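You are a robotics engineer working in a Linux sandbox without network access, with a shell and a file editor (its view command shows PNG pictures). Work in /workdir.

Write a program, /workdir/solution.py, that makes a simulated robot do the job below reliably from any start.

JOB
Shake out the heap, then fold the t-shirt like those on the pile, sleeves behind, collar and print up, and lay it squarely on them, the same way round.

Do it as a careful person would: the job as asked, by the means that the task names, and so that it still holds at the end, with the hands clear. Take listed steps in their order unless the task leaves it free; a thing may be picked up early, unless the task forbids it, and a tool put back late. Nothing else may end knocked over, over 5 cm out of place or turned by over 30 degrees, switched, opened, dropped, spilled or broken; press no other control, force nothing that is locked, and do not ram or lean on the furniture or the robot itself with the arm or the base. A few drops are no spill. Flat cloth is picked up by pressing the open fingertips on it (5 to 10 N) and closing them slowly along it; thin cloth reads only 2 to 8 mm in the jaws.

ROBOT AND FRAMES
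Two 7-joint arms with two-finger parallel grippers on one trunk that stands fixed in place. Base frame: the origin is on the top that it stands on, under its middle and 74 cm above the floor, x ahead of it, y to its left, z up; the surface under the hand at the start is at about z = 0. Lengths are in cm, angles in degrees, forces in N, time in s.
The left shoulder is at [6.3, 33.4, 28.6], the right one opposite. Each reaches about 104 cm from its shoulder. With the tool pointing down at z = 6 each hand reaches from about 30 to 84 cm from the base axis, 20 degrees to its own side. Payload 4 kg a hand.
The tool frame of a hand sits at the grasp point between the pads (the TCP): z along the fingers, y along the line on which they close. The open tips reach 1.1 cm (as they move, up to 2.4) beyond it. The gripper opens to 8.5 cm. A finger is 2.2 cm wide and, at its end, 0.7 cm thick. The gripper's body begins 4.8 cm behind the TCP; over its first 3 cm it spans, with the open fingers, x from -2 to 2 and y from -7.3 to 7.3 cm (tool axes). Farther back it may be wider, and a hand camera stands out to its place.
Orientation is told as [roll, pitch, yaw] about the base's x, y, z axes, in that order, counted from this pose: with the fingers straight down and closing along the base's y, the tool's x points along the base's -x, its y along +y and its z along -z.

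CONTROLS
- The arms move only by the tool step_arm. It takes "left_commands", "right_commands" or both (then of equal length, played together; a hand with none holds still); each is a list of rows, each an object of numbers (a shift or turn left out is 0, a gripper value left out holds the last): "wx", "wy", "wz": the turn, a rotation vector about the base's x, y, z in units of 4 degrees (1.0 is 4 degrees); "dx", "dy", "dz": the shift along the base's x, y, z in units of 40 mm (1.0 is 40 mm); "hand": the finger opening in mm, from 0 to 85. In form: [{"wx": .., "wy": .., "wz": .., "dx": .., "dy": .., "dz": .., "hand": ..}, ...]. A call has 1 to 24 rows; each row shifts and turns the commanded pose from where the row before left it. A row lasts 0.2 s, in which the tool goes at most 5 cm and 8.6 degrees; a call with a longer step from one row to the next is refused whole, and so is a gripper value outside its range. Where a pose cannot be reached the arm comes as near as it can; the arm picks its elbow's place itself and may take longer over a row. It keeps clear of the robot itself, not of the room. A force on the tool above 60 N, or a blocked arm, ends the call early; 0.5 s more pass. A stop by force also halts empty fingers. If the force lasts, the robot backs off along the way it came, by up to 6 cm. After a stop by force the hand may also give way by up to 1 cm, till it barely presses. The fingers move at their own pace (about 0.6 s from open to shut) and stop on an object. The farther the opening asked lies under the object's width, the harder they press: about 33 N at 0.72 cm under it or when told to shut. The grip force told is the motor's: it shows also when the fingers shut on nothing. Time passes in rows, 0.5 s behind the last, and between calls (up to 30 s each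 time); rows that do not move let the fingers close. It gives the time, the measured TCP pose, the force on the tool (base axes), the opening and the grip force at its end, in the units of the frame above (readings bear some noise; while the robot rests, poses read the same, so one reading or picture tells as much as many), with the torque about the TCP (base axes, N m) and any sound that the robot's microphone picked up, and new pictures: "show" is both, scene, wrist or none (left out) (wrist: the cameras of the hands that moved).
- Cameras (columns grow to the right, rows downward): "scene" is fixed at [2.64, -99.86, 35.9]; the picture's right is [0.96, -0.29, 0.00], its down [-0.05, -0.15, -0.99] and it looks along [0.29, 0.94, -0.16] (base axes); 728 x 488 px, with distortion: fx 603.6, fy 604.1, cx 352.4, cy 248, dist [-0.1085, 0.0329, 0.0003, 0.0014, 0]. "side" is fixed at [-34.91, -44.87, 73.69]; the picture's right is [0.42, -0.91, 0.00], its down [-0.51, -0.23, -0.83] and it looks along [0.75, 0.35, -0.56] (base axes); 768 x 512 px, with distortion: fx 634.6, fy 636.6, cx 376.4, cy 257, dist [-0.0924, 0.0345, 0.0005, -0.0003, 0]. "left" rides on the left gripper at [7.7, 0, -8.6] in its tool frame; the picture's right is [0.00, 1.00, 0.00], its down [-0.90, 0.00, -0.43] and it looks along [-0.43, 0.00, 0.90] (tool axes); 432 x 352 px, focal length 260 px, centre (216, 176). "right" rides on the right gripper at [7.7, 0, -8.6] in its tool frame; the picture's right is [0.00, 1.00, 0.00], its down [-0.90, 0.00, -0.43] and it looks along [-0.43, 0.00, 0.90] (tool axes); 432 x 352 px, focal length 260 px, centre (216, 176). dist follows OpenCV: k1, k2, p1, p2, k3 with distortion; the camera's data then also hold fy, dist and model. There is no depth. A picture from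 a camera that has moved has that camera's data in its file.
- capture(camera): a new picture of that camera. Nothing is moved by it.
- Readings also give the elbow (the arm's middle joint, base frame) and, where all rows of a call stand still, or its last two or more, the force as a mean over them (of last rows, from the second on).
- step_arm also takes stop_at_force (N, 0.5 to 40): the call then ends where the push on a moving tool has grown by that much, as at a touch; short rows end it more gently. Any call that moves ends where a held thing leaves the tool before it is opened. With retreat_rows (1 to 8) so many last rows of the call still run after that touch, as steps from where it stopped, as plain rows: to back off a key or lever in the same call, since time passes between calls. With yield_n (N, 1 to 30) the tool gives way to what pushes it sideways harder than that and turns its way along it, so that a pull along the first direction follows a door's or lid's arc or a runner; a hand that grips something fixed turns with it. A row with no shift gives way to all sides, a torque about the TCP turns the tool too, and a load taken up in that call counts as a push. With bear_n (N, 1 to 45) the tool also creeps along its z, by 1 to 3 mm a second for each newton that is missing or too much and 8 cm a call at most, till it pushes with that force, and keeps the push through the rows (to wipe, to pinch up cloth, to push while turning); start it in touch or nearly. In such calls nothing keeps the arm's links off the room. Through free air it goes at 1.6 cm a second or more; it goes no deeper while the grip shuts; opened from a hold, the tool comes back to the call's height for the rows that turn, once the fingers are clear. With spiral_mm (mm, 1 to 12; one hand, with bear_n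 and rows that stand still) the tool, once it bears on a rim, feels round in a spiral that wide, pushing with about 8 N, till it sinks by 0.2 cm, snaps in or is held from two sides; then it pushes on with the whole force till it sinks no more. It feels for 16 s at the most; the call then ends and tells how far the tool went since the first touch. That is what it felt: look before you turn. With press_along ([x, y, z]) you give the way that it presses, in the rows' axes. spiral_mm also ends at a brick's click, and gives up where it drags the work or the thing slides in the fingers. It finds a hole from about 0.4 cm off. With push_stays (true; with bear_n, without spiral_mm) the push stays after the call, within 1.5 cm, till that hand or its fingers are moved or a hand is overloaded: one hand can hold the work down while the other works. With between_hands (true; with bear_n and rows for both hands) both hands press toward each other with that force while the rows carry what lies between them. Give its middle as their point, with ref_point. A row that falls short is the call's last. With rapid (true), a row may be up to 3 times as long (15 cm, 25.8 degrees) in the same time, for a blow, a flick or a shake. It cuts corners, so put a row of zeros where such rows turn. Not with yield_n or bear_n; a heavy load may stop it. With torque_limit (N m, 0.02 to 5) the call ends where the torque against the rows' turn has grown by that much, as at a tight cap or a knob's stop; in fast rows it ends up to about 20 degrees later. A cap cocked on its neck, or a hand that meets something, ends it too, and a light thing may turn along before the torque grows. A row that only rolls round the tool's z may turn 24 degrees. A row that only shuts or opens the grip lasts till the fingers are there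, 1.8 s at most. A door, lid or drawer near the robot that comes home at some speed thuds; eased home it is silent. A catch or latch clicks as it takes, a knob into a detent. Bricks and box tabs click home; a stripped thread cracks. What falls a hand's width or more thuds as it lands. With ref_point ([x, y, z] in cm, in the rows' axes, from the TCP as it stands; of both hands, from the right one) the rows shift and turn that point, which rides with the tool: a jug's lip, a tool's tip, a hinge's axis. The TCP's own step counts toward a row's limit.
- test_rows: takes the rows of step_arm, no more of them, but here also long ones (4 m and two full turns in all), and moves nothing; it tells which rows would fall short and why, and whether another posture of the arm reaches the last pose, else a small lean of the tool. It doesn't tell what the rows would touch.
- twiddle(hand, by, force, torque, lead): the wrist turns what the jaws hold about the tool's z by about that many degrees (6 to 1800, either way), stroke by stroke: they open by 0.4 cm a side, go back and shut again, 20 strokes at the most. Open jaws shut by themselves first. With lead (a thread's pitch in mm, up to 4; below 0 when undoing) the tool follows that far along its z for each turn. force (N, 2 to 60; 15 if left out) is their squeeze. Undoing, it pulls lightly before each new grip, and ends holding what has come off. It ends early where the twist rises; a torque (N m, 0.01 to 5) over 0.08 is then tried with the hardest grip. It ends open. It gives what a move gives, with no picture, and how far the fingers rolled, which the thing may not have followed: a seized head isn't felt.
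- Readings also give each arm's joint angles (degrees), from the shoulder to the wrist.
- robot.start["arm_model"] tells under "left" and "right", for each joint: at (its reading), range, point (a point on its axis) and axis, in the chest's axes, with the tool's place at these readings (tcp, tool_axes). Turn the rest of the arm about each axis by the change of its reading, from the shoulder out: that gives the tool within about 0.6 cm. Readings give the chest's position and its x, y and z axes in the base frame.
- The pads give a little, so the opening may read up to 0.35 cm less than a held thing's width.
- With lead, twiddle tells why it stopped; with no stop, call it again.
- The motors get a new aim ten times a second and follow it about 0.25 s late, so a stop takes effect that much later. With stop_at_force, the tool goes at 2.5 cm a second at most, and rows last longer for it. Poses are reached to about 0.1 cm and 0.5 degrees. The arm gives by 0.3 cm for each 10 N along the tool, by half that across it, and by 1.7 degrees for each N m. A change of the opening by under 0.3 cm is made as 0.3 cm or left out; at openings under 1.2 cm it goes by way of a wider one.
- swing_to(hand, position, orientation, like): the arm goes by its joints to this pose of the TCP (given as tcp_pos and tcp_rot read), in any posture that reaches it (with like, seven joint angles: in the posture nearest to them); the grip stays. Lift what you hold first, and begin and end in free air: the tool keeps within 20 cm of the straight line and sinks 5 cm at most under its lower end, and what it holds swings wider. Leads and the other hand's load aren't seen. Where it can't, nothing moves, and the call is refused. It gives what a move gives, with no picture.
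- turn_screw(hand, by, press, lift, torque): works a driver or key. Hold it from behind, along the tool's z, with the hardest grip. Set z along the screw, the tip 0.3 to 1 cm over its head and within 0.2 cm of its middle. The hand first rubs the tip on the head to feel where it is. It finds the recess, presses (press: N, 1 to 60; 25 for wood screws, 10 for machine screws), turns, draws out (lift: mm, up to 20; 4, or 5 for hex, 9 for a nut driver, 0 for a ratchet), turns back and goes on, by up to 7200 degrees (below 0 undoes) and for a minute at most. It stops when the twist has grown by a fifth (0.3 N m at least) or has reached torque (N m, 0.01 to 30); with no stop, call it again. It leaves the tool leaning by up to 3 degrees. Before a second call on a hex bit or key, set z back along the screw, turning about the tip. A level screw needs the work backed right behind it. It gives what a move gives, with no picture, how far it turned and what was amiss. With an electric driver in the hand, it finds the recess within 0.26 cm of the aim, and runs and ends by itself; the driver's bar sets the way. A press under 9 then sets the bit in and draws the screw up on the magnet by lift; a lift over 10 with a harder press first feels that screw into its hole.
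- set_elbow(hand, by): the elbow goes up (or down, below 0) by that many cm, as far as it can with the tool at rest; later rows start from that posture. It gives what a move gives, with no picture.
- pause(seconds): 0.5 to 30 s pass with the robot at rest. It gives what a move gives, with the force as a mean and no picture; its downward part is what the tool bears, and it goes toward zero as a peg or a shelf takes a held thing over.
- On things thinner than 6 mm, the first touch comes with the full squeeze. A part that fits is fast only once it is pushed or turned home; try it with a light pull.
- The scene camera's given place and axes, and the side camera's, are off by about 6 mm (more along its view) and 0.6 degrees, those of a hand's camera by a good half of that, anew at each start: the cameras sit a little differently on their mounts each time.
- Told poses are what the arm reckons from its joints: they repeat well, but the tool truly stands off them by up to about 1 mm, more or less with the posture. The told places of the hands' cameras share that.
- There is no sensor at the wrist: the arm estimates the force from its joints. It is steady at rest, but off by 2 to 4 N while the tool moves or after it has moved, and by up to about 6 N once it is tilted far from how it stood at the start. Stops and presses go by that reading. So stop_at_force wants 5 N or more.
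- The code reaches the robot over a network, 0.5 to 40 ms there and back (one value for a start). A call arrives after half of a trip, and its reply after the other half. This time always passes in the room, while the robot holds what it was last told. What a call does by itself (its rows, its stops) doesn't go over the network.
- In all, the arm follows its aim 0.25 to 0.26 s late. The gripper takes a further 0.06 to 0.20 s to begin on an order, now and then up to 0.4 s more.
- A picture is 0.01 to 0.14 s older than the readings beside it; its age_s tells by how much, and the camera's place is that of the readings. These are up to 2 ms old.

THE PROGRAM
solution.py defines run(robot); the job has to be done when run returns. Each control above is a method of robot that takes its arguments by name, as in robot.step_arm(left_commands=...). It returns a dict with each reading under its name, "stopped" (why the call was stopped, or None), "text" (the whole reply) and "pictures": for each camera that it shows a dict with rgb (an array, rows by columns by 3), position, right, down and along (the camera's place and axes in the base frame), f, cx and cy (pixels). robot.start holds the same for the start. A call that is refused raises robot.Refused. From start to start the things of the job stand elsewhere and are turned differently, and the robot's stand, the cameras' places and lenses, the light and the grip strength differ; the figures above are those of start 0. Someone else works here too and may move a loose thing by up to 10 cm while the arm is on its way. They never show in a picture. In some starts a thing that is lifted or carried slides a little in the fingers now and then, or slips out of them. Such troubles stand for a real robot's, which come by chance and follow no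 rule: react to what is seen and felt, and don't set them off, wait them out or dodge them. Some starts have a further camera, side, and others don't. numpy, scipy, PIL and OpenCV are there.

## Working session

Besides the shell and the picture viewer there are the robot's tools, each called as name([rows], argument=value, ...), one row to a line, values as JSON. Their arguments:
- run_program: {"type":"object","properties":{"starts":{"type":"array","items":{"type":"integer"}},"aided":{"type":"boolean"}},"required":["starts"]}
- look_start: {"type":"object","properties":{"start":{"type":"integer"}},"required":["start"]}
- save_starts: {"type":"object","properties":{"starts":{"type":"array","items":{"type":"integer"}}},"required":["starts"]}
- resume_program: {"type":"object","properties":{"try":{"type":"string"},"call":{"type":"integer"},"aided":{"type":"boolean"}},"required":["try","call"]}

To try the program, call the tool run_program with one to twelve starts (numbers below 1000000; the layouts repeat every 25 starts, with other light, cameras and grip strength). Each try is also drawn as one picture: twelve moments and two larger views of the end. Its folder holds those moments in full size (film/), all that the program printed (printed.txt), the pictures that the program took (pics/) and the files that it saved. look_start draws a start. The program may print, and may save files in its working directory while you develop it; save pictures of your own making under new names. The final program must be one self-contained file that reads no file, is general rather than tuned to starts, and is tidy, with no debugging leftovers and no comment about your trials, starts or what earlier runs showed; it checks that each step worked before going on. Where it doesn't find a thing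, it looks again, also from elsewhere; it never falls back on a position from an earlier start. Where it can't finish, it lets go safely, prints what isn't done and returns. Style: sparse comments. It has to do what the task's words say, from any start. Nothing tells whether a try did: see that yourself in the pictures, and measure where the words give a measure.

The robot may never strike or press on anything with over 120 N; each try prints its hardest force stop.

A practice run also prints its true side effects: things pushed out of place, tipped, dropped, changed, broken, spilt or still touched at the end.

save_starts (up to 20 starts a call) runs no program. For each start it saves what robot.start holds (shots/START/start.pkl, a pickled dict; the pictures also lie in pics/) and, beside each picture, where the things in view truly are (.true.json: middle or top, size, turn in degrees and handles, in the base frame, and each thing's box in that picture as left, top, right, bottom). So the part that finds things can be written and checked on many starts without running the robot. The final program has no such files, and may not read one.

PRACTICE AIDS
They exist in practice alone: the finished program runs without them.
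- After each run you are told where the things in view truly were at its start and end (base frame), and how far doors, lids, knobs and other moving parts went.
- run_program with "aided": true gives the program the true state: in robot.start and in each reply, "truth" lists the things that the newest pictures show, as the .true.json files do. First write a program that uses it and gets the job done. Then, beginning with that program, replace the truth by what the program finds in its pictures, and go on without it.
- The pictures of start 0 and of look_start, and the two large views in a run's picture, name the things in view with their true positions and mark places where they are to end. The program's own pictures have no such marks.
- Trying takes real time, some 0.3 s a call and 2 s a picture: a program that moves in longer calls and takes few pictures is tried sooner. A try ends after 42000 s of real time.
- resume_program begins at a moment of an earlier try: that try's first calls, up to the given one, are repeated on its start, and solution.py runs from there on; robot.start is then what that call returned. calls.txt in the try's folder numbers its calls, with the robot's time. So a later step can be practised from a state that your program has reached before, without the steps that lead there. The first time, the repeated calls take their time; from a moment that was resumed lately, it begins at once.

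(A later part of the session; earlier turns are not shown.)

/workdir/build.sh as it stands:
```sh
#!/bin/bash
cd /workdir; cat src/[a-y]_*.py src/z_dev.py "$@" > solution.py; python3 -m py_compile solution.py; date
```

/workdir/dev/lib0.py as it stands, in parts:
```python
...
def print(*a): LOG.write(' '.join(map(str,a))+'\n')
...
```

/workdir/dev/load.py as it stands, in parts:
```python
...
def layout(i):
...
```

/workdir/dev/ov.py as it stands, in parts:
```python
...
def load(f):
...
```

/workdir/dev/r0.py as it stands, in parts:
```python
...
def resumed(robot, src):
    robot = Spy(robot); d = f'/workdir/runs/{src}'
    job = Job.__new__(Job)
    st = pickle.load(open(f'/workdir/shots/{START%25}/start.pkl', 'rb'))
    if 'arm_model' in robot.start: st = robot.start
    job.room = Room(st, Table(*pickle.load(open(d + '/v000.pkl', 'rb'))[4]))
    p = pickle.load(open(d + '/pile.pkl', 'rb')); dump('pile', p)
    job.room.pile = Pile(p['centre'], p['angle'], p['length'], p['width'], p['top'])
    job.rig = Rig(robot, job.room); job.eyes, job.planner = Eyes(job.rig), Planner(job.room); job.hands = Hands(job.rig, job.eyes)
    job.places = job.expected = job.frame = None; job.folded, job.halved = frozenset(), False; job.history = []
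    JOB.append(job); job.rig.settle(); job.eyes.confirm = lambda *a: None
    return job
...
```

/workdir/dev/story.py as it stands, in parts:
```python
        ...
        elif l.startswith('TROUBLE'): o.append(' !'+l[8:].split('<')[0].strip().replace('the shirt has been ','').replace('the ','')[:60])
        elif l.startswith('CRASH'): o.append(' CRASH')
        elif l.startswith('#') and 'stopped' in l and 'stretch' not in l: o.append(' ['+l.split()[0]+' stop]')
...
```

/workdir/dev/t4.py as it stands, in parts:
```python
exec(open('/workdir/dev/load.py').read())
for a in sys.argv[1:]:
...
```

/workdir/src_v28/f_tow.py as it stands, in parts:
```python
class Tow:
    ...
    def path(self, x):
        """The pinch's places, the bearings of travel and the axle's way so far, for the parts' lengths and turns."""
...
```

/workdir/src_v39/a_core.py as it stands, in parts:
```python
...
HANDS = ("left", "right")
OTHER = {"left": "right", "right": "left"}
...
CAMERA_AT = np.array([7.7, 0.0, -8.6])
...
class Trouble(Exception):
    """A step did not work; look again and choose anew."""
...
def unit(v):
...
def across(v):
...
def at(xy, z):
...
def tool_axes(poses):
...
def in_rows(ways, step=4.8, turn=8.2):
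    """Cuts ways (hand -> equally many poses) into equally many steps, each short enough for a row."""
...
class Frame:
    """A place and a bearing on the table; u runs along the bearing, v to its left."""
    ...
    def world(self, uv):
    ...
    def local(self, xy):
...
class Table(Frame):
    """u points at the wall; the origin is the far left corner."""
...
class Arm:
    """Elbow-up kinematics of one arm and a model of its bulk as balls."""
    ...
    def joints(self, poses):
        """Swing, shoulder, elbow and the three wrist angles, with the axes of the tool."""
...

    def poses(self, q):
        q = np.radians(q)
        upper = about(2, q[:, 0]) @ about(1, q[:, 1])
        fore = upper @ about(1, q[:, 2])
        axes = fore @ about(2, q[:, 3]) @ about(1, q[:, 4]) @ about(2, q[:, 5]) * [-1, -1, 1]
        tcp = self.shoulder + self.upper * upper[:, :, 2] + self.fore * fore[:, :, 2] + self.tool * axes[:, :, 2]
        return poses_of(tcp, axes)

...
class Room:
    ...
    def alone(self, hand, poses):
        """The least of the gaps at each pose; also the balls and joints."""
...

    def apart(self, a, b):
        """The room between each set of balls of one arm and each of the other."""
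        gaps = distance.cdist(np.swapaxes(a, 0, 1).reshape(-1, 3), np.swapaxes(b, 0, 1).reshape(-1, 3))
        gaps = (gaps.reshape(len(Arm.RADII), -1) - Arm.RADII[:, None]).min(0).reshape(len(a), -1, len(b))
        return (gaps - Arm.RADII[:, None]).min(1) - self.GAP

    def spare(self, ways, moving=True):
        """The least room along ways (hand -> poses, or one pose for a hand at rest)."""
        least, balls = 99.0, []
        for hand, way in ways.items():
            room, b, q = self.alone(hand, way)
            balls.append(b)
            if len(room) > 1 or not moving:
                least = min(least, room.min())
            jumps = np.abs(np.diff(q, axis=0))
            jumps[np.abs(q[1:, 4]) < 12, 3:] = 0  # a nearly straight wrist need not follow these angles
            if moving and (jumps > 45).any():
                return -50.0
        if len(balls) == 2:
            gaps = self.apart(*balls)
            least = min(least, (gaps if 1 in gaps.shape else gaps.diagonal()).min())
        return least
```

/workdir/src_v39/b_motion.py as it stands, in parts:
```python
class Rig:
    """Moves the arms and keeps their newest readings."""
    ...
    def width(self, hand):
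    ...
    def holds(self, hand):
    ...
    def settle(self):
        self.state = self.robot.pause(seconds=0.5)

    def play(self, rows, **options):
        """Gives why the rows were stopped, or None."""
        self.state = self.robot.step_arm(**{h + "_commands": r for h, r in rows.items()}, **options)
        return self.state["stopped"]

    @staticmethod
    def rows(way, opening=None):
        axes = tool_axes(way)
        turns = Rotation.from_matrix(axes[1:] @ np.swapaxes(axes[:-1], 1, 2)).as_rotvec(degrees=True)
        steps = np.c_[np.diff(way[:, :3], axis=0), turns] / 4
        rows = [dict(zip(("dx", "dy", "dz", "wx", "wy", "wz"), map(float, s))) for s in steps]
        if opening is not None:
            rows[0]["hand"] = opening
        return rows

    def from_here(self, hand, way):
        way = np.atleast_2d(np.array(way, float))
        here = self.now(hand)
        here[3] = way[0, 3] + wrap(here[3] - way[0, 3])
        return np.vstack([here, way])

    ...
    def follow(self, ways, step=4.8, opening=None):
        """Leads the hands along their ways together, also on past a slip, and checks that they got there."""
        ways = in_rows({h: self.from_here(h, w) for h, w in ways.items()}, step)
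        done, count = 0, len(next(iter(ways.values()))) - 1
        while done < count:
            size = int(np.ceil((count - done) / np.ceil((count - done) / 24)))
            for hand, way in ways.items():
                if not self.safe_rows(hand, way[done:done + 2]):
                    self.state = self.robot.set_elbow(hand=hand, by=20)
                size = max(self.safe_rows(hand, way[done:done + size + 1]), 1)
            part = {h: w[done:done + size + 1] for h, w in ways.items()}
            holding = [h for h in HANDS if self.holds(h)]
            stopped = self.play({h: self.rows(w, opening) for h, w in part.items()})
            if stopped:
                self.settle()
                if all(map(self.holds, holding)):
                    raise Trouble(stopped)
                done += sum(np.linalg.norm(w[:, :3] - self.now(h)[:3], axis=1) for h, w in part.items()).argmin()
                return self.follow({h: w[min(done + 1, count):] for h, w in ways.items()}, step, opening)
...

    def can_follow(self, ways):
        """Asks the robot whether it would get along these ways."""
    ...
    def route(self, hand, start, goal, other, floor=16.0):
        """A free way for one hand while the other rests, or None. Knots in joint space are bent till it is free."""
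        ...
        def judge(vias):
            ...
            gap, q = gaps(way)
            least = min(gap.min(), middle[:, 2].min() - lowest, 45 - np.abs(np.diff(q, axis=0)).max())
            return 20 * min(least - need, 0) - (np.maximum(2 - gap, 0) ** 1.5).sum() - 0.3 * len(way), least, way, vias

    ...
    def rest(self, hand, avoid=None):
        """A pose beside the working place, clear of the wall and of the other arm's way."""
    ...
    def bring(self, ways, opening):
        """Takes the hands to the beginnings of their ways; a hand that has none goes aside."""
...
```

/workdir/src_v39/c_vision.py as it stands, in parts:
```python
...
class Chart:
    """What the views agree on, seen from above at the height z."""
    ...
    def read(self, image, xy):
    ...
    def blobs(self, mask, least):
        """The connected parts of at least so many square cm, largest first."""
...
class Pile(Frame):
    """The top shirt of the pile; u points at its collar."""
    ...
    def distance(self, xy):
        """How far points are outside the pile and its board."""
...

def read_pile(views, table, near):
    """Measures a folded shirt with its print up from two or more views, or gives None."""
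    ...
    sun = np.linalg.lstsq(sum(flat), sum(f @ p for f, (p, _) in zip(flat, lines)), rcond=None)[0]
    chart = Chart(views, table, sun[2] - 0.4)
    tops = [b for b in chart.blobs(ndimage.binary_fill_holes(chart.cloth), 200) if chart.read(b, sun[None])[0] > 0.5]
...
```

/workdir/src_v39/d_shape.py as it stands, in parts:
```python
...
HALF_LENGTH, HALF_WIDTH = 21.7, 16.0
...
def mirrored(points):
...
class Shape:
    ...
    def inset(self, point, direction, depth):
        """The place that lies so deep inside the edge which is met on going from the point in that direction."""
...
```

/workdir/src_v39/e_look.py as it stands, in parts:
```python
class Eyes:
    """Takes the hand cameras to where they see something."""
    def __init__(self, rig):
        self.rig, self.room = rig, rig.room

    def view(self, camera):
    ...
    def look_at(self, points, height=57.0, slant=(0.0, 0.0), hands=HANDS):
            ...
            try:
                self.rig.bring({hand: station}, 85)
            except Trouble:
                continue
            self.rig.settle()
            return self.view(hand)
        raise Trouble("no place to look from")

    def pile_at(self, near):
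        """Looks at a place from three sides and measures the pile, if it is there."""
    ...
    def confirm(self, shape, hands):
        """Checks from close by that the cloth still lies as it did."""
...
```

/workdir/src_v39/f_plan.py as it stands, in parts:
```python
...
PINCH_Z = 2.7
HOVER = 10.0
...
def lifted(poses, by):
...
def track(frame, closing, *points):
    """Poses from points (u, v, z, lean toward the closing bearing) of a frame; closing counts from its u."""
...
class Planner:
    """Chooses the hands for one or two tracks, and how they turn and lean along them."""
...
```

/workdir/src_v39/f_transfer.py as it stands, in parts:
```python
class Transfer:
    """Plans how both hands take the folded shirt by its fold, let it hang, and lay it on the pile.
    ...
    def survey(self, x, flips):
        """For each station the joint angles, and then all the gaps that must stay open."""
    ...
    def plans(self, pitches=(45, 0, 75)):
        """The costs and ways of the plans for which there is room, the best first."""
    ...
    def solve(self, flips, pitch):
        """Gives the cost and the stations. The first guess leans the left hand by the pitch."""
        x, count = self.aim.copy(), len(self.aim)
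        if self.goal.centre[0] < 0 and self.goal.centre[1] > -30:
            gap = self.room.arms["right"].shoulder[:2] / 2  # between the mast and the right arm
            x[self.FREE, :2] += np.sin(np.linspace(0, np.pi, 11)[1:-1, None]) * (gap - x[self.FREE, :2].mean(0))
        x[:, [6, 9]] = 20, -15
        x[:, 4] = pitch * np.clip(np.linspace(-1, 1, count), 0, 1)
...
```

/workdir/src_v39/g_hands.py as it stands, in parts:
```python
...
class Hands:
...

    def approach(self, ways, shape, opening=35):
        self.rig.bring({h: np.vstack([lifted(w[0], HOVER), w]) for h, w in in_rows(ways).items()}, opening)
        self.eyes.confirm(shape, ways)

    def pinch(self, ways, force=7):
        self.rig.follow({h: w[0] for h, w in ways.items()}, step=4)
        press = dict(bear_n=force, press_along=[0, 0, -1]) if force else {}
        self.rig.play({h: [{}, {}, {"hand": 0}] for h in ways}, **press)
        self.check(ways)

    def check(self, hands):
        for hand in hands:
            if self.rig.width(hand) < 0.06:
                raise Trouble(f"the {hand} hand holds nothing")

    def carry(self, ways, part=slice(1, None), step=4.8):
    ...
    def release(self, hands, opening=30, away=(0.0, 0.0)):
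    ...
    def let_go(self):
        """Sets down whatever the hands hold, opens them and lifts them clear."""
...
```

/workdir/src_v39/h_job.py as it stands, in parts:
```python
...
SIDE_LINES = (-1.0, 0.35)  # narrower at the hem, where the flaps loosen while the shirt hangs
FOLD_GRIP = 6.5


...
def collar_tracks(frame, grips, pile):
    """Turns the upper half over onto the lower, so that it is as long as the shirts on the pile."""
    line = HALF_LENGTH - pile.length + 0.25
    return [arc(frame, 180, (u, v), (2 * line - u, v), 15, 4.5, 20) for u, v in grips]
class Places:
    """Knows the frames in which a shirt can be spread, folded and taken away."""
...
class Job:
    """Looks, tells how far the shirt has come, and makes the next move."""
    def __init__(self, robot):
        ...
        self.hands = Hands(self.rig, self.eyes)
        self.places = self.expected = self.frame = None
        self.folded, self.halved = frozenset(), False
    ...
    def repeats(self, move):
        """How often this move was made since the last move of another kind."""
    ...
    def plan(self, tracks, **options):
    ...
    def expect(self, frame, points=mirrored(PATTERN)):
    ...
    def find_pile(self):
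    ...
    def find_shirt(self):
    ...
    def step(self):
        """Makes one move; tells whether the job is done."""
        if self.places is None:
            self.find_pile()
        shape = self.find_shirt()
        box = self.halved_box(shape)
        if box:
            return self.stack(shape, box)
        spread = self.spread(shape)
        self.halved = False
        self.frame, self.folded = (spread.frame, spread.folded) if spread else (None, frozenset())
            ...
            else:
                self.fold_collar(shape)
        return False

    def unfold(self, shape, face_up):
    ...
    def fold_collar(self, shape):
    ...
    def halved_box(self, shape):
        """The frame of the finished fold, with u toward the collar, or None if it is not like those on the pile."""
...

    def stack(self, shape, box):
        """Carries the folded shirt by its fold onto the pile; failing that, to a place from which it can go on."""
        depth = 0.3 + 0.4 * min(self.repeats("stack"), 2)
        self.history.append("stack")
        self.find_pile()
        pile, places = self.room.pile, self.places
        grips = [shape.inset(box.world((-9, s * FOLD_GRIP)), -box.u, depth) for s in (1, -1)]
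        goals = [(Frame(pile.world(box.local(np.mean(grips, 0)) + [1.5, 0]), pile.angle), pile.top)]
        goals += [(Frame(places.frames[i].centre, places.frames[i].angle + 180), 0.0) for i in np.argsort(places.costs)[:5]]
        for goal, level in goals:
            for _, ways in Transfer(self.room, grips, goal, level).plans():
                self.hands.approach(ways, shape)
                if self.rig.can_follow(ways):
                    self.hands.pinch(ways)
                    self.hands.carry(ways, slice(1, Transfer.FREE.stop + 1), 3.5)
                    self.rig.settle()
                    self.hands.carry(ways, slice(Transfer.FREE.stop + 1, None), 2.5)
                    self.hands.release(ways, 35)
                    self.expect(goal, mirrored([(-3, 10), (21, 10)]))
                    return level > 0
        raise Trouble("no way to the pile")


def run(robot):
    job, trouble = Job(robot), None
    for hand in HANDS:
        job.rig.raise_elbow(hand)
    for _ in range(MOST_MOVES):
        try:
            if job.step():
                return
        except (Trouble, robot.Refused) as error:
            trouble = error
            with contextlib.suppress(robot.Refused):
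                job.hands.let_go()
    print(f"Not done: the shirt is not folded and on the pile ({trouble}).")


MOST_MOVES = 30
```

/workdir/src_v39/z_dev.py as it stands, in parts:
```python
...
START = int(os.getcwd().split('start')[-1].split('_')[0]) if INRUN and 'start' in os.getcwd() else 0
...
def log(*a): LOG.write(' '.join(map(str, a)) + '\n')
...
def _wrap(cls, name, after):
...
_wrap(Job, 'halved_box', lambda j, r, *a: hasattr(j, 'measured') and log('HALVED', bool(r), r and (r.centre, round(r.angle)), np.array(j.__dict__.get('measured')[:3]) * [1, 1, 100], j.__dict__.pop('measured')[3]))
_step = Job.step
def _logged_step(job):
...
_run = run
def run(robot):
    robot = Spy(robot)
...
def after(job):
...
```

```bash
cd /workdir; cat > /tmp/e1.py <<'EOF'
import sys;sys.path.insert(0,'/workdir/dev');from ed import *
cut('c_vision.py','def read_pile','    chart = Chart(views, table, sun[2] - 0.4)','''def locate_sun(views, table, near):
    """Where the middle of the print is, from two or more views, or None."""
    lines = []
    for view in views:
        chart = Chart([view], table, 4.0)
        suns = chart.blobs(ndimage.binary_opening(chart.sun & chart.cloth, iterations=5), 8)
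        suns = [m for m in map(chart.middle, suns) if np.linalg.norm(m - near) < 16]
        if suns:
            lines.append((np.array(view.pic["position"]), unit(at(suns[0], 4.0) - view.pic["position"])))
    if len(lines) < 2:
        return None
    flat = [np.eye(3) - np.outer(d, d) for _, d in lines]
    return np.linalg.lstsq(sum(flat), sum(f @ p for f, (p, _) in zip(flat, lines)), rcond=None)[0]


def read_pile(views, table, near):
    """Measures a folded shirt with its print up, or gives None."""
    sun = locate_sun(views, table, near)
    if sun is None:
        return None
''')
sub('e_look.py','''        self.rig, self.room = rig, rig.room
''','''        self.rig, self.room, self.station = rig, rig.room, None
''')
sub('e_look.py','''            try:
                self.rig.bring({hand: station}, 85)
            except Trouble:
                continue
            self.rig.settle()
            return self.view(hand)
        raise Trouble("no place to look from")
''','''            with contextlib.suppress(Trouble):
                return self.look_from(hand, station)
        raise Trouble("no place to look from")

    def look_from(self, hand, station):
        self.rig.bring({hand: station}, 85)
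        self.rig.settle()
        self.station = hand, station
        return self.view(hand)
''')
open('/workdir/src/e_look.py','a').write('''

class Survey:
    """The pile from above each of its four sides: how far the cloth reaches there, and where the print is.

    A later survey looks from the same stations, so that errors in the cameras' aim cancel out.
    """

    def __init__(self, eyes, pile, earlier=None):
        self.pile, self.stations, self.reach, views = pile, [], [], []
        for k, out in enumerate((pile.u, pile.v, -pile.u, -pile.v)):
            rim = [pile.centre + 14 * out + s * across(out) for s in (-11, 0, 11)] + [pile.world((-3, 0))]
            views.append(eyes.look_from(*earlier.stations[k]) if earlier else eyes.look_at([at(p, 4) for p in rim], 46, -0.08 * out))
            self.stations.append(eyes.station)
            chart = Chart(views[-1:], eyes.room.table, 4.0)
            parts = [chart.xy[b] for b in chart.blobs(chart.cloth, 20) if pile.distance(chart.xy[b]).min() < -3]
            self.reach.append(max([np.sort((xy - pile.centre) @ out)[-8] for xy in parts], default=0))
        self.sun = locate_sun(views, eyes.room.table, pile.centre)

    def change(self, earlier):
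        """How much farther the cloth reaches at each side, and how the print has shifted (u, v, z)."""
        shift = np.full(3, np.inf)
        if self.sun is not None and earlier.sun is not None:
            shift = np.r_[self.pile.local(self.sun) - self.pile.local(earlier.sun), self.sun[2] - earlier.sun[2]]
        return np.subtract(self.reach, earlier.reach), shift
''')
sub('b_motion.py','''            holding = [h for h in HANDS if self.holds(h)]
            stopped =''','''            stopped =''')
sub('b_motion.py','''                if all(map(self.holds, holding)):
''','''                if "left the tool" not in stopped:
''')
sub('g_hands.py','''    def pinch(self, ways, force=7):
        self.rig.follow({h: w[0] for h, w in ways.items()}, step=4)
        press = dict(bear_n=force, press_along=[0, 0, -1]) if force else {}
        self.rig.play({h: [{}, {}, {"hand": 0}] for h in ways}, **press)
        self.check(ways)

    def check(self, hands):
        for hand in hands:
            if self.rig.width(hand) < 0.06:
                raise Trouble(f"the {hand} hand holds nothing")
''','''    def pinch(self, ways, least=0.06):
        self.rig.follow({h: w[0] for h, w in ways.items()}, step=4)
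        self.rig.play({h: [{}, {}, {"hand": 0}] for h in ways}, bear_n=7, press_along=[0, 0, -1])
        self.check(ways, least)

    def check(self, hands, least=0.06):
        for hand in hands:
            if self.rig.width(hand) < least:
                raise Trouble(f"the {hand} hand holds too little cloth")
''')
sub('h_job.py','FOLD_GRIP = 6.5\n','FOLD_GRIP, FOLD_DEPTH, FOLD_OPENING = 6.5, 1.4, 45\nALL_LAYERS = 0.42  # what the jaws read when they hold the flaps too\n')
sub('h_job.py','line = HALF_LENGTH - pile.length + 0.25','line = HALF_LENGTH - pile.length - 0.6')
sub('h_job.py','self.places = self.expected = self.frame = None','self.places = self.expected = self.frame = self.bare = None')
sub('h_job.py','''        if self.places is None:
            self.find_pile()
        shape = self.find_shirt()
        box = self.halved_box(shape)
        if box:
            return self.stack(shape, box)
        spread = self.spread(shape)
''','''        if self.bare:
            return self.inspect()
        if self.places is None:
            self.find_pile()
        shape = self.find_shirt()
        box = self.halved_box(shape)
        if box:
            self.stack(shape, box)
        else:
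            self.fold(shape)
        return False

    def fold(self, shape):
        spread = self.spread(shape)
''')
sub('h_job.py','''                self.fold_collar(shape)
        return False
''','''                self.fold_collar(shape)
''')
cut('h_job.py','    def stack(self','def run(robot)','''    def stack(self, shape, box):
        """Carries the folded shirt by its fold onto the pile; failing that, to a place from which it can go on."""
        tries = self.repeats("stack")
        self.history.append("stack")
        self.find_pile()
        pile, places = self.room.pile, self.places
        bare = Survey(self.eyes, pile)
        grips = [shape.inset(box.world((-9, s * FOLD_GRIP)), -box.u, FOLD_DEPTH + 0.4 * min(tries, 2)) for s in (1, -1)]
        goals = [(Frame(pile.world(box.local(np.mean(grips, 0)) + [0.2, 0]), pile.angle), pile.top)]
        goals += [(Frame(places.frames[i].centre, places.frames[i].angle + 180), 0.0) for i in np.argsort(places.costs)[:5]]
        for goal, level in goals:
            for _, ways in Transfer(self.room, grips, goal, level).plans():
                self.hands.approach(ways, shape, FOLD_OPENING)
                if self.rig.can_follow(ways):
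                    self.hands.pinch(ways, ALL_LAYERS if tries < 3 else 0.06)
                    self.hands.carry(ways, slice(1, Transfer.FREE.start), 3.5)
                    self.hands.check(ways)
                    self.bare = bare if level else None
                    self.expect(goal, mirrored([(-3, 10), (21, 10)]))
                    self.hands.carry(ways, slice(Transfer.FREE.start, Transfer.FREE.stop + 1), 3.5)
                    self.rig.settle()
                    self.hands.carry(ways, slice(Transfer.FREE.stop + 1, None), 2.5)
                    return self.hands.release(ways, 35)
        raise Trouble("no way to the pile")

    def inspect(self):
        """Tells whether the shirt lies squarely on the pile; if it lies there badly, takes it off again."""
        over, shift = Survey(self.eyes, self.bare.pile, self.bare).change(self.bare)
        spill = np.maximum(over, 0)
        if spill.max() < 1.7 and (spill[:2] + spill[2:]).max() < 2.2 and (np.abs(shift[:2]) < [2.0, 1.6]).all() and shift[2] > 0.8:
            return True
        if spill.max() < 14 and np.abs(shift).max() > 0.8:
            self.take_off()
        else:
            self.expected = None
        self.bare, self.frame, self.halved = None, None, False
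        return False

    def take_off(self):
        pile, middle = self.room.pile, self.places.middle
        grip = pile.world(np.add((-2, 0), self.rig.random.normal(0, min(2 * self.repeats("off"), 3), 2).clip(-6, 6)))
        self.history.append("off")
        onward = unit(middle - grip)
        via = self.room.passage(grip, middle)
        stations = [(grip, pile.top + PINCH_Z + 0.6), (grip, 22), ((grip + via) / 2, 36), (via, 38),
                    (middle - 10 * onward, 34), (middle, 20), (middle + 12 * onward, 5)]
        line = track(Frame((0, 0), 0), pile.angle, *[(*xy, z) for xy, z in stations])
        ways = self.plan([line], turns=(0, 30, -30, 60, -60, 90))
        self.hands.approach(ways)
        self.hands.pinch(ways)
        self.expected = middle + np.outer((-18, 0, 14), onward)
        self.hands.carry(ways)
        self.hands.release(ways)


''')
sub('g_hands.py','''    def approach(self, ways, shape, opening=35):
        self.rig.bring({h: np.vstack([lifted(w[0], HOVER), w]) for h, w in in_rows(ways).items()}, opening)
        self.eyes.confirm(shape, ways)
''','''    def approach(self, ways, shape=None, opening=35):
        self.rig.bring({h: np.vstack([lifted(w[0], HOVER), w]) for h, w in in_rows(ways).items()}, opening)
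        if shape:
            self.eyes.confirm(shape, ways)
''')
sub('a_core.py','''    def apart(self, a, b):''','''    def passage(self, *ends):
        """The middle of a way; if an end lies behind the mast, the gap between the mast and the right arm."""
        behind = any(x < 0 and y > -30 for x, y in ends)
        return self.arms["right"].shoulder[:2] / 2 if behind else np.mean(ends, 0)

    def apart(self, a, b):''')
sub('f_transfer.py','''        if self.goal.centre[0] < 0 and self.goal.centre[1] > -30:
            gap = self.room.arms["right"].shoulder[:2] / 2  # between the mast and the right arm
            x[self.FREE, :2] += np.sin(np.linspace(0, np.pi, 11)[1:-1, None]) * (gap - x[self.FREE, :2].mean(0))
''','''        bend = self.room.passage(x[0, :2], x[-1, :2]) - x[self.FREE, :2].mean(0)
        x[self.FREE, :2] += np.sin(np.linspace(0, np.pi, 11)[1:-1, None]) * bend
''')
sub('z_dev.py',"_step = Job.step","_wrap(Survey, 'change', lambda s, r, e: log('SURVEY over', r[0], 'shift', r[1], 'bare', np.array(e.reach), e.sun))\n_step = Job.step")
sub('/workdir/dev/r0.py','job.places = job.expected = job.frame = None','job.places = job.expected = job.frame = job.bare = None')
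sub('/workdir/dev/story.py',"        elif l.startswith('CRASH')","        elif l.startswith('SURVEY'): o.append(' '+l[7:l.index('bare')].replace('  ',' '))\n        elif 'stack>pinch' in l and '/' in l and ' w0.' in l: o.append(' w'+'/'.join(re.findall(r' w(0\\.\\d+)',l)))\n        elif l.startswith('CRASH')")
EOF
python3 /tmp/e1.py
cat > dev/r9.py <<'EOF'
def run(robot):
    src = {601: ('039_start601', Frame((50, -11.3), -31))}[START]
    job = resumed(robot, src[0]); job.halved = True
    job.expect(src[1], mirrored([(-12, 11), (12, 11)]))
    job.places = Places(job.room, job.planner)
    for k in range(STEPS):
        try:
            if job.step(): log('DONE'); break
            if job.bare: after(job)
        except Trouble: job.hands.let_go()
STEPS = 3
EOF
./build.sh dev/r0.py dev/v2.py dev/r9.py; python3 dev/fake.py 1 2>&1 | tail -3
```

```text
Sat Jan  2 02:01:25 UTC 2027
    job = resumed(robot, src[0]); job.halved = True
          ^^^^^^^^^^^^^^^^^^^^^^^^^^^^^^^^^^^^^^^^^
KeyError: 1
```

```bash
cd /workdir; ./build.sh dev/r0.py dev/v1.py; python3 dev/fake.py 1 2>&1 | tail -12 | cut -c1-200 & 
cat > dev/t5.py <<'EOF'
exec(open('/workdir/dev/load.py').read())
class R:
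    def __init__(s,st): s.start=st
for i in range(25):
    st,room,heap=layout(i);room.pile.top=4.7;room.pile.length=22.4;room.pile.width=18.6
    j=Job.__new__(Job);j.room=room;j.rig=Rig(R(st),room);j.planner=Planner(room);j.history=[];j.eyes=Eyes(j.rig)
    j.places=type('P',(),{'middle':np.array([38.,9 if room.pile.centre[0]<0 else -5])})
    class H:
        def approach(s,w): s.w=w
        pinch=carry=release=lambda s,w:0
    j.hands=H();t=time.time()
    try: j.take_off();r={h:w[0,3:].round() for h,w in j.hands.w.items()}
    except Trouble as e: r=e
    pile=room.pile;o=[]
    for out in (pile.u,pile.v,-pile.u,-pile.v):
        rim=np.array([at(p,4) for p in [pile.centre + 14 * out + s * across(out) for s in (-11, 0, 11)] + [pile.world((-3, 0))]])
        c,h,p=min([s for h in HANDS for s in j.eyes.stations(h,rim,46,-.08*out)],key=lambda s:s[0])
        eye=p[:3]+tool_axes(p)[0]@CAMERA_AT;o.append(f'{h[0]} c{c:.0f} {(eye[:2]-pile.centre)@out:.0f}/{eye[2]:.0f}')
    print(i,pile.centre,r,o,f'{time.time()-t:.0f}s')
EOF
python3 dev/t5.py; wait
```

```text
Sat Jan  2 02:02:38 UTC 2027
0 [ 15.7 -56.9] {'right': array([281.,   0.,   0.])} ['r c1 10/46', 'r c1 11/46', 'r c2 13/46', 'r c2 13/46'] 1s
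1 [ 28.1 -40.4] {'right': array([309.,   9., -12.])} ['r c2 14/46', 'l c3 15/46', 'r c2 17/46', 'r c2 15/46'] 1s
2 [-23.7 -11.9] {'right': array([70.,  0.,  0.])} ['r c3 11/46', 'l c6 13/46', 'r c4 15/46', 'r c3 13/46'] 1s
3 [-22.2 -16.2] {'right': array([21.,  0.,  0.])} ['r c3 12/46', 'r c3 12/46', 'r c4 15/46', 'r c3 13/46'] 1s
4 [ 39.  -41.7] {'right': array([117.,   0.,   0.])} ['r c3 12/46', 'r c2 13/46', 'r c2 17/46', 'r c2 14/46'] 1s
5 [ 17.4 -57.1] {'right': array([283.,   0.,   0.])} ['r c2 11/46', 'r c1 11/46', 'r c2 13/46', 'r c2 12/46'] 1s
6 [ 16.1 -56.3] {'right': array([257.,   0.,  -0.])} ['r c2 11/46', 'r c2 13/46', 'r c2 14/46', 'r c1 11/46'] 1s
7 [ 36.2 -40.8] {'right': array([113.,   0.,   0.])} ['r c3 13/46', 'r c2 13/46', 'r c2 17/46', 'r c2 13/46'] 1s
8 [-22.3 -17.1] {'right': array([26.,  0.,  0.])} ['r c3 13/46', 'r c4 13/46', 'r c4 15/46', 'r c3 14/46'] 1s
9 [-19.8 -10.6] {'right': array([44.,  0.,  0.])} ['r c3 14/46', 'r c10 23/46', 'l c4 17/46', 'r c3 16/46'] 1s
10 [ 26.5 -41.4] {'right': array([323.,  12.,  -9.])} ['r c2 14/46', 'l c3 15/46', 'r c2 16/46', 'r c2 15/46'] 1s
11 [ 14.3 -54.8] {'right': array([287.,   4., -14.])} ['r c2 11/46', 'r c2 12/46', 'r c2 13/46', 'r c2 14/46'] 1s
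12 [-17.6 -13.9] {'right': array([32.,  0.,  0.])} ['r c3 13/46', 'r c7 12/46', 'r c4 14/46', 'r c3 15/46'] 1s
13 [ 37. -39.] {'right': array([137.,   0.,   0.])} ['r c2 14/46', 'r c2 16/46', 'r c2 17/46', 'r c2 15/46'] 1s
14 [ 13.1 -56.4] {'right': array([284.,   0.,   0.])} ['r c2 11/46', 'r c2 11/46', 'r c3 13/46', 'r c3 12/46'] 1s
15 [ 38.8 -49.6] {'right': array([318.,   0.,   0.])} ['r c2 14/46', 'r c2 16/46', 'r c2 17/46', 'r c2 15/46'] 1s
16 [ 38.3 -40.2] {'right': array([140.,   0.,   0.])} ['r c2 14/46', 'r c2 16/46', 'r c2 17/46', 'r c2 15/46'] 1s
17 [ 42.3 -55.2] {'right': array([111.,   0.,   0.])} ['r c3 12/46', 'r c1 12/46', 'r c1 15/46', 'r c3 14/46'] 1s
18 [-18.2 -14.6] {'right': array([69.,  0.,  0.])} ['r c2 12/46', 'r c10 7/46', 'r c4 14/46', 'r c3 13/46'] 1s
19 [-20.8 -17.9] {'right': array([27.,  0.,  0.])} ['r c3 13/46', 'r c4 14/46', 'r c4 15/46', 'r c3 14/46'] 1s
20 [-19.7 -16.2] {'right': array([24.,  0.,  0.])} ['r c3 12/46', 'r c4 13/46', 'r c4 15/46', 'r c3 14/46'] 1s
21 [-18.1 -15.4] {'right': array([70.,  0.,  0.])} ['r c3 12/46', 'r c9 7/46', 'r c4 14/46', 'r c3 13/46'] 1s
22 [-22.1 -15.2] {'right': array([77.,  0.,  0.])} ['r c3 11/46', 'r c6 13/46', 'r c4 13/46', 'r c3 12/46'] 1s
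23 [ 18.1 -55.8] {'right': array([80.,  0.,  0.])} ['r c2 10/46', 'r c2 12/46', 'r c2 14/46', 'r c2 11/46'] 1s
24 [-22. -14.] {'right': array([45.,  0.,  0.])} ['r c3 14/46', 'r c10 9/46', 'r c3 17/46', 'r c3 16/46'] 1s
PILE [ 28.2 -40.7] [38.3 22.1 18.4  4.6]
MOVE stack {'l': ([50.0, -6.1, 2.6, 43.0], [19.0, -39.1, 7.9]), 'r': ([39.8, -16.2, 2.7, -135.0], [26.1, -51.2, 8.6])}
CAN True
TROUBLE the left hand holds too little cloth < check<pinch<stack
LOOK 8 area 378 sun 37 at [ 50.9 -16.9] views 1 hems [] open None top None
HALVED True (array([ 51.1, -17. ]), -43) [21.4 18.2 97.2] [-3.3  0.1]
PILE [ 28.2 -40.7] [37.7 22.1 18.5  4.5]
MOVE stack {'l': ([50.0, -6.0, 2.6, 43.1], [18.9, -39.0, 7.9]), 'r': ([39.8, -16.2, 2.7, -134.9], [25.9, -51.3, 8.5])}
CAN True
SURVEY over [-0.3 -0.5 -0.3 -0.5] shift [0.1 0.1 2.8] bare [10.1  8.9 11.   8.9] [ 24.7 -43.5   4. ]
HISTORY ['tips', 'hem', 'side 1', 'side -1', 'half', 'stack', 'stack', 'stack', 'stack']
1 78s
```

```bash
cd /workdir; python3 - <<'EOF'
import sys;sys.path.insert(0,'/workdir/dev');from ed import *
sub('e_look.py','''            rim = [pile.centre + 14 * out + s * across(out) for s in (-11, 0, 11)] + [pile.world((-3, 0))]
            views.append(eyes.look_from(*earlier.stations[k]) if earlier else eyes.look_at([at(p, 4) for p in rim], 46, -0.08 * out))
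''','''            rim = [at(pile.centre + far * out + aside * across(out), 4) for far in (-3, 15) for aside in (-11, 0, 11)]
            views.append(eyes.look_from(*earlier.stations[k]) if earlier else eyes.look_at(rim, 46, -0.1 * out))
''')
EOF
cat > dev/t6.py <<'EOF'
exec(open('/workdir/dev/load.py').read())
st,room,heap=layout(3);room.table=Table((81,3.8),-45)
name,w=pickle.load(open('/workdir/runs/039_start603/move_3.pkl','rb'))
P={h:lifted(x[-1],10) for h,x in w.items()}
for h in HANDS: print(h,P[h],room.arms[h].joints(P[h])[0],room.alone(h,P[h])[0]);print(room.arms[h].joints(np.array([lifted(P[h],z) for z in range(-10,20,3)]))[0])
class R:
    def __init__(s,st): s.start=st
rig=Rig(R(st),room);rig.now=lambda h:P[h]
for h in HANDS:
    t=time.time();r=rig.route(h,P[h],rig.rest(h),P[OTHER[h]]);print(h,r is not None and len(r),time.time()-t)
EOF
python3 dev/t6.py
```

```text
left [40.9 27.8 13.  15.   0.   0. ] [[ -8.5  20.8 118.9   0.   40.3 -23.5]] [12.2]
[[ -8.5  34.5 124.2   0.   21.3 -23.5]
 [ -8.5  30.  123.1   0.   26.8 -23.5]
 [ -8.5  25.8 121.6   0.   32.6 -23.5]
 [ -8.5  22.  119.7   0.   38.4 -23.5]
 [ -8.5  18.5 117.3   0.   44.2 -23.5]
 [ -8.5  15.4 114.6   0.   50.  -23.5]
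 [ -8.5  12.7 111.5   0.   55.8 -23.5]
 [ -8.5  10.5 108.1   0.   61.5 -23.5]
 [ -8.5   8.6 104.3   0.   67.1 -23.5]
 [ -8.5   7.2 100.2   0.   72.7 -23.5]]
right [ 11.5  19.9  13.   15.   -6.7 -32.9] [[ 86.7  28.2 120.5  66.8  -4.9   3.6]] [2.1]
[[ 86.7  43.  123.1  13.4 -20.   57.7]
 [ 86.7  38.4 122.9  17.6 -15.2  53.3]
 [ 86.7  33.8 122.2  26.3 -10.3  44.4]
 [ 86.7  29.6 121.   50.1  -5.9  20.3]
 [ 86.7  25.6 119.4 -68.4   4.9 138.6]
 [ 86.7  21.9 117.3 -31.3   8.8 101.4]
 [ 86.7  18.6 114.9 -19.2  14.   89. ]
 [ 86.7  15.7 112.1 -13.8  19.4  83.3]
 [ 86.7  13.2 109.  -10.8  25.   80.1]
 [ 86.7  11.1 105.5  -9.   30.5  78.1]]
left 9 0.0031585693359375
right False 0.26781129837036133
```

```bash
cd /workdir; python3 - <<'EOF'
import sys;sys.path.insert(0,'/workdir/dev');from ed import *
sub('a_core.py','''    def poses(self, q):''','''    @staticmethod
    def jump(q):
        """The largest step in a sequence of joint angles; a nearly straight wrist need not follow its own."""
        jumps, bend = np.abs(np.diff(q, axis=0)), np.abs(q[:, 4])
        jumps[np.minimum(bend[1:], bend[:-1]) < 10, 3:] = 0
        return jumps.max(initial=0)

    def poses(self, q):''')
sub('a_core.py','''            jumps = np.abs(np.diff(q, axis=0))
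            jumps[np.abs(q[1:, 4]) < 12, 3:] = 0  # a nearly straight wrist need not follow these angles
            if moving and (jumps > 45).any():
''','''            if Arm.jump(q) > 45:
''')
sub('a_core.py','def spare(self, ways, moving=True):','def spare(self, ways):')
sub('a_core.py','if len(room) > 1 or not moving:','if len(room) > 1:')
sub('b_motion.py','45 - np.abs(np.diff(q, axis=0)).max())','45 - Arm.jump(q))')
EOF
grep -n "moving" src/*.py; python3 dev/t6.py | tail -2; ./build.sh dev/r0.py dev/v2.py dev/r9.py; sed -n 178,186p runs/039_start601/calls.txt
```

```text
left 9 0.0032358169555664062
right 15 0.0023660659790039062
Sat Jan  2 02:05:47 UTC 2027
178 368.3 s step_arm
179 370.5 s step_arm
180 371.3 s set_elbow
181 374.5 s step_arm
182 375.3 s set_elbow
183 376.3 s pause
184 376.4 s capture
185 379.4 s step_arm
186 380.4 s pause
```

resume_program(try="039_start601", call=183, aided=true)

```text
start 601: the program ran to its end; ended at 490 s after 73 calls; force stops 0; side effects: none; picture: runs/040_start601/film.png
truly, at the start (base frame, cm): rumpled teal t-shirt middle [1.0, -16.6, 3.2], its own corners (two of the hem, then the upper outer ends) [[-3.3, -23.3, 0.1], [0.3, -17.0, 0.1], [11.9, -18.4, 0.1], [-8.5, -16.5, 0.1]], the middle of its top edge [7.8, -11.1, 0.5], 20% lying open; folded teal t-shirt middle [28.1, -40.4, 3.6], turned -51.0 degrees; folded teal t-shirt middle [28.1, -40.7, 1.5], turned -53.0 degrees; shirt board middle [27.7, -40.3, 0.3], turned -52.0 degrees
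truly, at the end (base frame, cm): rumpled teal t-shirt middle [27.7, -40.6, 6.0], its own corners (two of the hem, then the upper outer ends) [[33.1, -33.9, 6.0], [32.9, -37.3, 6.7], [34.0, -41.3, 6.5], [27.8, -34.7, 5.8]], the middle of its top edge [35.4, -33.6, 4.8], 27% lying open; folded teal t-shirt middle [28.1, -40.4, 3.6], turned -51.0 degrees; folded teal t-shirt middle [28.1, -40.7, 1.5], turned -54.0 degrees; shirt board middle [27.7, -40.3, 0.3], turned -52.0 degrees
```

```bash
cd /workdir; python3 dev/story.py 40; grep "WHERE\|SURVEY\|PILE\|DONE" runs/040_start601/log.txt | cut -c1-220; W=300 python3 dev/snaps.py 5 40
```

```text
601 |0:A385/s40 stack w0.75/0.75 over [ 0.8 1.3 -0.1 0.2] shift [ 1.8 -0.2 3.5] 
PILE [ 28.  -39.8] [39.1 22.4 18.5  4.7]
WHERE 4 hands [32.5 12.7] 23.8 -70 w 0.72 0.72 rel [1.2 0.2 3.9] [-0.  -1.6  4.6] [ 1.  -5.1  9.2] [-0.3  4.1  8.3] [3.8 0.2 2.6] [ 1.  -0.5 13.1]
WHERE 11 hands [21.7  4.1] 28.8 -26 w 0.72 0.72 rel [-0.3  0.4  8.8] [-1.5 -1.6  9.3] [ 0.  -5.1 13.7] [-1.6  4.2 13.4] [2.3 0.4 7.3] [ 0.2 -0.5 17.9]
WHERE 14 hands [17.2  0.4] 28.4 -8 w 0.72 0.67 rel [-0.4  0.2  8.5] [-1.3 -2.1  8.9] [ 0.2 -5.5 13.3] [-2.  4. 13.] [2.5 0.2 7.1] [ 0.  -0.8 17.6]
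WHERE 16 hands [8.7 0.1] 23.8 -7 w 0.72 0.67 rel [0.2 0.3 5.2] [-0.4 -2.   5.2] [-0.2 -5.6  8.7] [-2.5  4.   8.7] [3.1 0.2 2.7] [-0.2 -0.7 13.2]
WHERE 18 hands [-0.3  0.1] 15.8 -7 w 0.72 0.67 rel [9.  1.8 4.8] [ 8.1 -0.9  5.7] [ 6.8 -5.   6.5] [4.5 4.2 6.1] [12.1  1.1  1. ] [ 3.7 -0.1  7.9]
WHERE 20 hands [-8.  -0.1] 8.4 -8 w 0.67 0.67 rel [15.1  3.7  6.2] [13.   0.9  6.8] [12.  -3.1  6.5] [10.2  5.7  5.7] [17.3  2.8  4.8] [7.1 0.7 6.1]
WHERE released hands [-8.1 -0.1] 18.3 -9 w 3.48 3.48 rel [15.3  3.8  6. ] [13.4  1.   6.7] [12.4 -3.   6.5] [10.4  5.8  5.8] [17.5  2.9  4.8] [7.3 0.7 6. ]
SURVEY over [ 0.8  1.3 -0.1  0.2] shift [ 1.8 -0.2  3.5] bare [10.4  9.2 11.7  9.1] [ 24.5 -42.5   4.4]
DONE
```

View /workdir/dev/a.png

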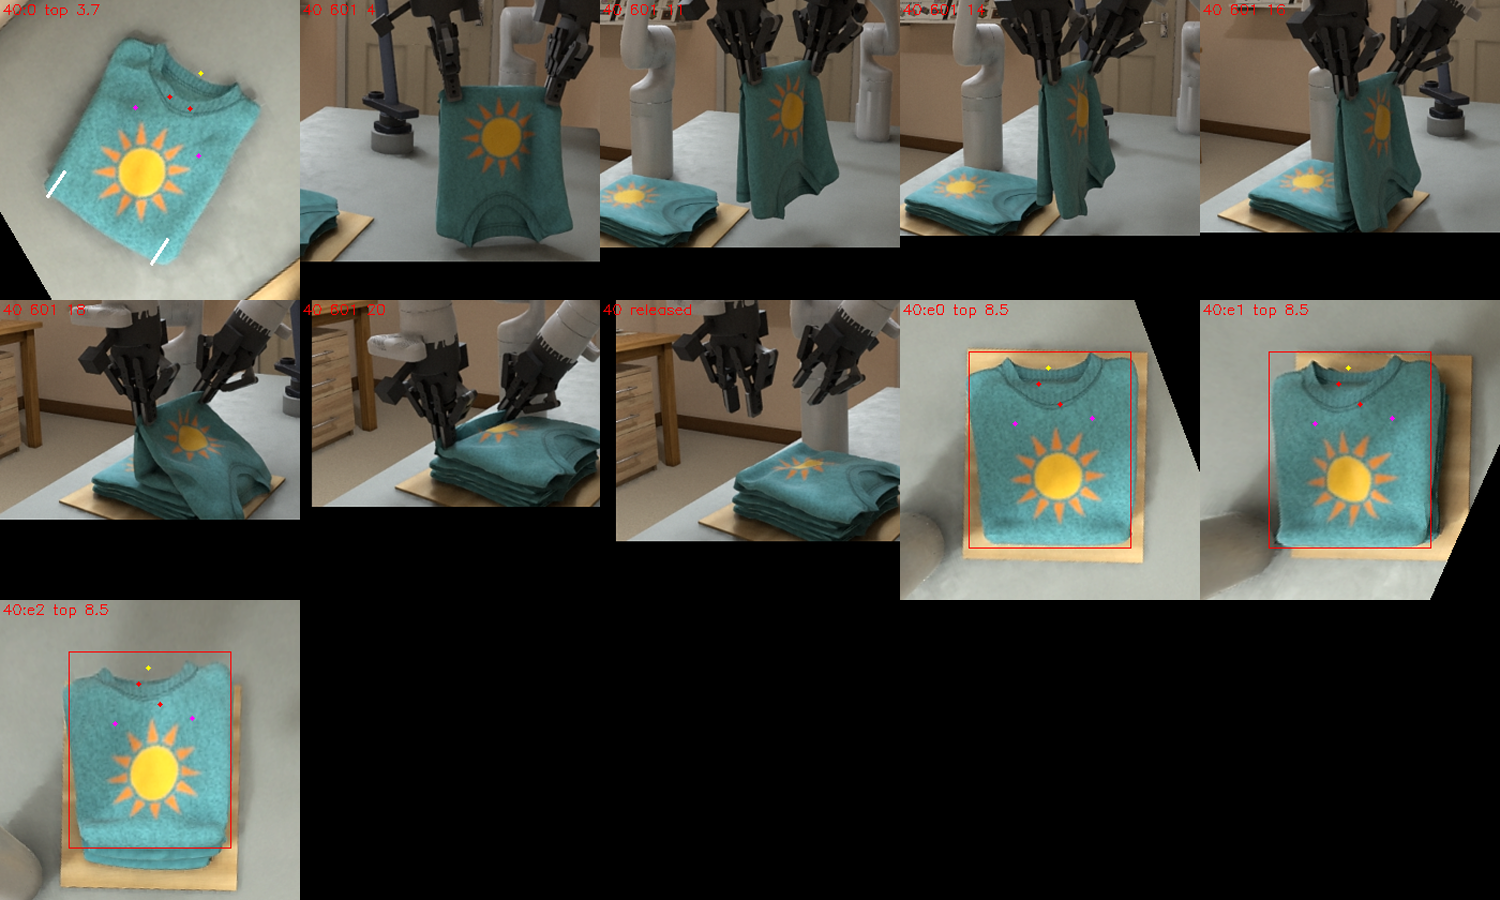

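```bash
cd /workdir; python3 - <<'EOF'
import sys;sys.path.insert(0,'/workdir/dev');from ed import *
sub('h_job.py','ALL_LAYERS = 0.42','ALL_LAYERS = 0.5')
sub('h_job.py','(np.abs(shift[:2]) < [2.0, 1.6]).all()','(np.abs(shift[:2] - [1, 0]) < [2.2, 1.6]).all()')
EOF
grep -n "TABLE" runs/039_start610/log.txt; grep "^MOVE stack\|^CAN" runs/039_start6{10,02,12,09}/log.txt | cut -c1-220
cat > dev/t7.py <<'EOF'
exec(open('/workdir/dev/load.py').read())
st,room,heap=layout(10)
l=[x for x in open('/workdir/runs/039_start610/log.txt') if x.startswith('TABLE')][0].replace('[',' ').replace(']',' ').split()
room.table=Table((float(l[1]),float(l[2])),float(l[3]));pile=room.pile=Pile((26.9,-41),52,22.4,18.6,4.7)
for box in (Frame((45.5,-14.6),-49),Frame((43.3,-12),-46),Frame((43.4,-12.6),-41)):
    grips=box.world([(-9.5,6.5),(-9.5,-6.5)]);T=Transfer(room,grips,Frame(pile.world((-9.3,0)),pile.angle),pile.top)
    for pitch,flips in itertools.product((45,0,75),itertools.product((0,1),repeat=2)):
        c,x=T.solve(flips,pitch);w=T.ways(x,flips);b=T.survey(np.linspace(x[:-1],x[1:],4).reshape(-1,10),flips)[:,12:-1]
        i=np.unravel_index(b.argmin(),b.shape)
        print(pitch,flips,round(c),round(b.min(),1),(int(i[0]%19),int(i[1])),round(room.spare(in_rows(w)),1))
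    print()
EOF
python3 dev/t7.py
```

```text
1:TABLE [13.2 57.9] 44.5
runs/039_start610/log.txt:MOVE stack {'l': ([44.9, -2.3, 2.5, 41.5], [42.7, -0.8, 3.8]), 'r': ([33.6, -12.2, 2.6, 41.2], [31.7, -11.0, 3.9])}
runs/039_start610/log.txt:CAN True
runs/039_start610/log.txt:MOVE stack {'l': ([41.9, 0.3, 2.5, 45.8], [42.0, -0.3, 3.8]), 'r': ([31.5, -10.5, 2.6, 45.4], [32.5, -11.6, 3.9])}
runs/039_start610/log.txt:CAN True
runs/039_start610/log.txt:MOVE stack {'l': ([41.2, -0.3, 2.5, -131.3], [18.0, -40.9, 7.5]), 'r': ([31.7, -11.7, 2.7, -128.7], [27.9, -51.8, 8.6])}
runs/039_start610/log.txt:CAN True
runs/039_start602/log.txt:MOVE stack {'l': ([40.9, 17.5, 2.6, -153.3], [-25.3, -4.7, 7.3]), 'r': ([27.9, 10.2, 2.5, -150.8], [-33.8, -16.4, 8.9])}
runs/039_start602/log.txt:CAN False
runs/039_start602/log.txt:MOVE stack {'l': ([40.9, 17.5, 2.6, -153.4], [-25.3, -4.6, 7.3]), 'r': ([28.0, 10.2, 2.6, -150.9], [-33.6, -16.4, 8.9])}
runs/039_start602/log.txt:CAN False
runs/039_start602/log.txt:MOVE stack {'l': ([40.5, 17.4, 2.7, 34.1], [-25.4, -4.6, 7.1]), 'r': ([28.1, 10.3, 2.6, -150.6], [-33.2, -16.3, 8.7])}
runs/039_start602/log.txt:CAN True
runs/039_start612/log.txt:MOVE stack {'l': ([44.0, 10.2, 2.5, -150.0], [-15.7, -5.0, 7.9]), 'r': ([31.2, 2.4, 2.6, -147.9], [-28.7, -11.7, 8.5])}
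runs/039_start612/log.txt:CAN False
runs/039_start612/log.txt:MOVE stack {'l': ([44.0, 10.2, 2.5, -150.0], [-15.6, -5.2, 8.0]), 'r': ([31.2, 2.4, 2.6, -148.3], [-28.6, -11.7, 8.6])}
runs/039_start612/log.txt:CAN True
runs/039_start609/log.txt:MOVE stack {'l': ([45.3, 11.3, 2.6, -154.8], [-19.2, -3.7, 7.3]), 'r': ([31.5, 5.6, 2.6, -157.5], [-30.8, -11.7, 8.6])}
runs/039_start609/log.txt:CAN True
runs/039_start609/log.txt:MOVE stack {'l': ([44.9, 10.6, 2.6, -155.9], [-19.0, -3.9, 7.4]), 'r': ([31.0, 5.3, 2.6, -159.0], [-30.6, -11.9, 8.6])}
runs/039_start609/log.txt:CAN False
runs/039_start609/log.txt:MOVE stack {'l': ([45.1, 10.6, 2.5, -162.5], [-19.0, -4.0, 7.2]), 'r': ([31.1, 5.3, 2.6, -159.1], [-30.8, -11.9, 8.5])}
runs/039_start609/log.txt:CAN True
runs/039_start609/log.txt:MOVE stack {'l': ([45.2, 10.1, 2.6, -156.3], [-18.6, -4.1, 7.5]), 'r': ([31.3, 4.8, 2.6, -159.0], [-30.1, -12.2, 8.7])}
runs/039_start609/log.txt:CAN False
runs/039_start609/log.txt:MOVE stack {'l': ([45.4, 10.2, 2.5, -156.4], [-18.6, -4.1, 7.5]), 'r': ([31.0, 4.7, 2.5, 20.9], [-30.3, -12.3, 8.6])}
runs/039_start609/log.txt:CAN False
runs/039_start609/log.txt:MOVE stack {'l': ([45.4, 10.1, 2.5, -161.3], [-18.5, -4.3, 7.3]), 'r': ([31.4, 4.8, 2.6, -159.3], [-30.2, -12.3, 8.5])}
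runs/039_start609/log.txt:CAN True
45 (0, 0) 260 -1.5 (18, 15) -50.0
45 (0, 1) 333 -18.1 (18, 49) -50.0
45 (1, 0) 1147 0.3 (17, 12) -50.0
45 (1, 1) 660 -21.9 (18, 49) -50.0
0 (0, 0) 604 -9.3 (18, 73) -10.2
0 (0, 1) 1114 -7.3 (18, 73) -50.0
0 (1, 0) 781 -9.8 (18, 73) -10.7
0 (1, 1) 1013 -74.5 (18, 34) -10.6
75 (0, 0) 28 0.6 (18, 15) 0.6
75 (0, 1) 237 -5.3 (18, 78) -50.0
75 (1, 0) 1152 -12.8 (0, 49) -50.0
75 (1, 1) 1069 -21.9 (18, 49) -50.0

45 (0, 0) 110 0.1 (18, 16) -50.0
45 (0, 1) 336 -16.3 (18, 49) -50.0
45 (1, 0) 852 -0.1 (16, 25) -50.0
45 (1, 1) 660 -19.8 (18, 49) -50.0
0 (0, 0) 899 -7.5 (18, 74) -8.9
0 (0, 1) 1086 -9.0 (18, 73) -50.0
0 (1, 0) 1032 -13.1 (0, 49) -50.0
0 (1, 1) 1111 -26.9 (18, 34) -9.7
75 (0, 0) 67 -0.0 (18, 59) 0.6
75 (0, 1) 249 -5.4 (18, 78) -50.0
75 (1, 0) 894 -6.5 (18, 12) -50.0
75 (1, 1) 1073 -21.9 (18, 49) -50.0

45 (0, 0) 104 -0.0 (18, 16) -50.0
45 (0, 1) 326 -21.9 (18, 49) -50.0
45 (1, 0) 455 -4.1 (17, 12) -50.0
45 (1, 1) 664 -11.3 (18, 49) -50.0
0 (0, 0) 678 -8.4 (18, 74) -9.1
0 (0, 1) 1083 -8.9 (18, 73) -50.0
0 (1, 0) 769 -9.9 (18, 73) -10.5
0 (1, 1) 1217 -10.0 (18, 75) -10.0
75 (0, 0) 103 -1.9 (18, 15) -1.5
75 (0, 1) 230 -8.2 (18, 49) -50.0
75 (1, 0) 1148 -14.0 (0, 49) -50.0
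75 (1, 1) 1203 -2.8 (18, 49) -50.0
```

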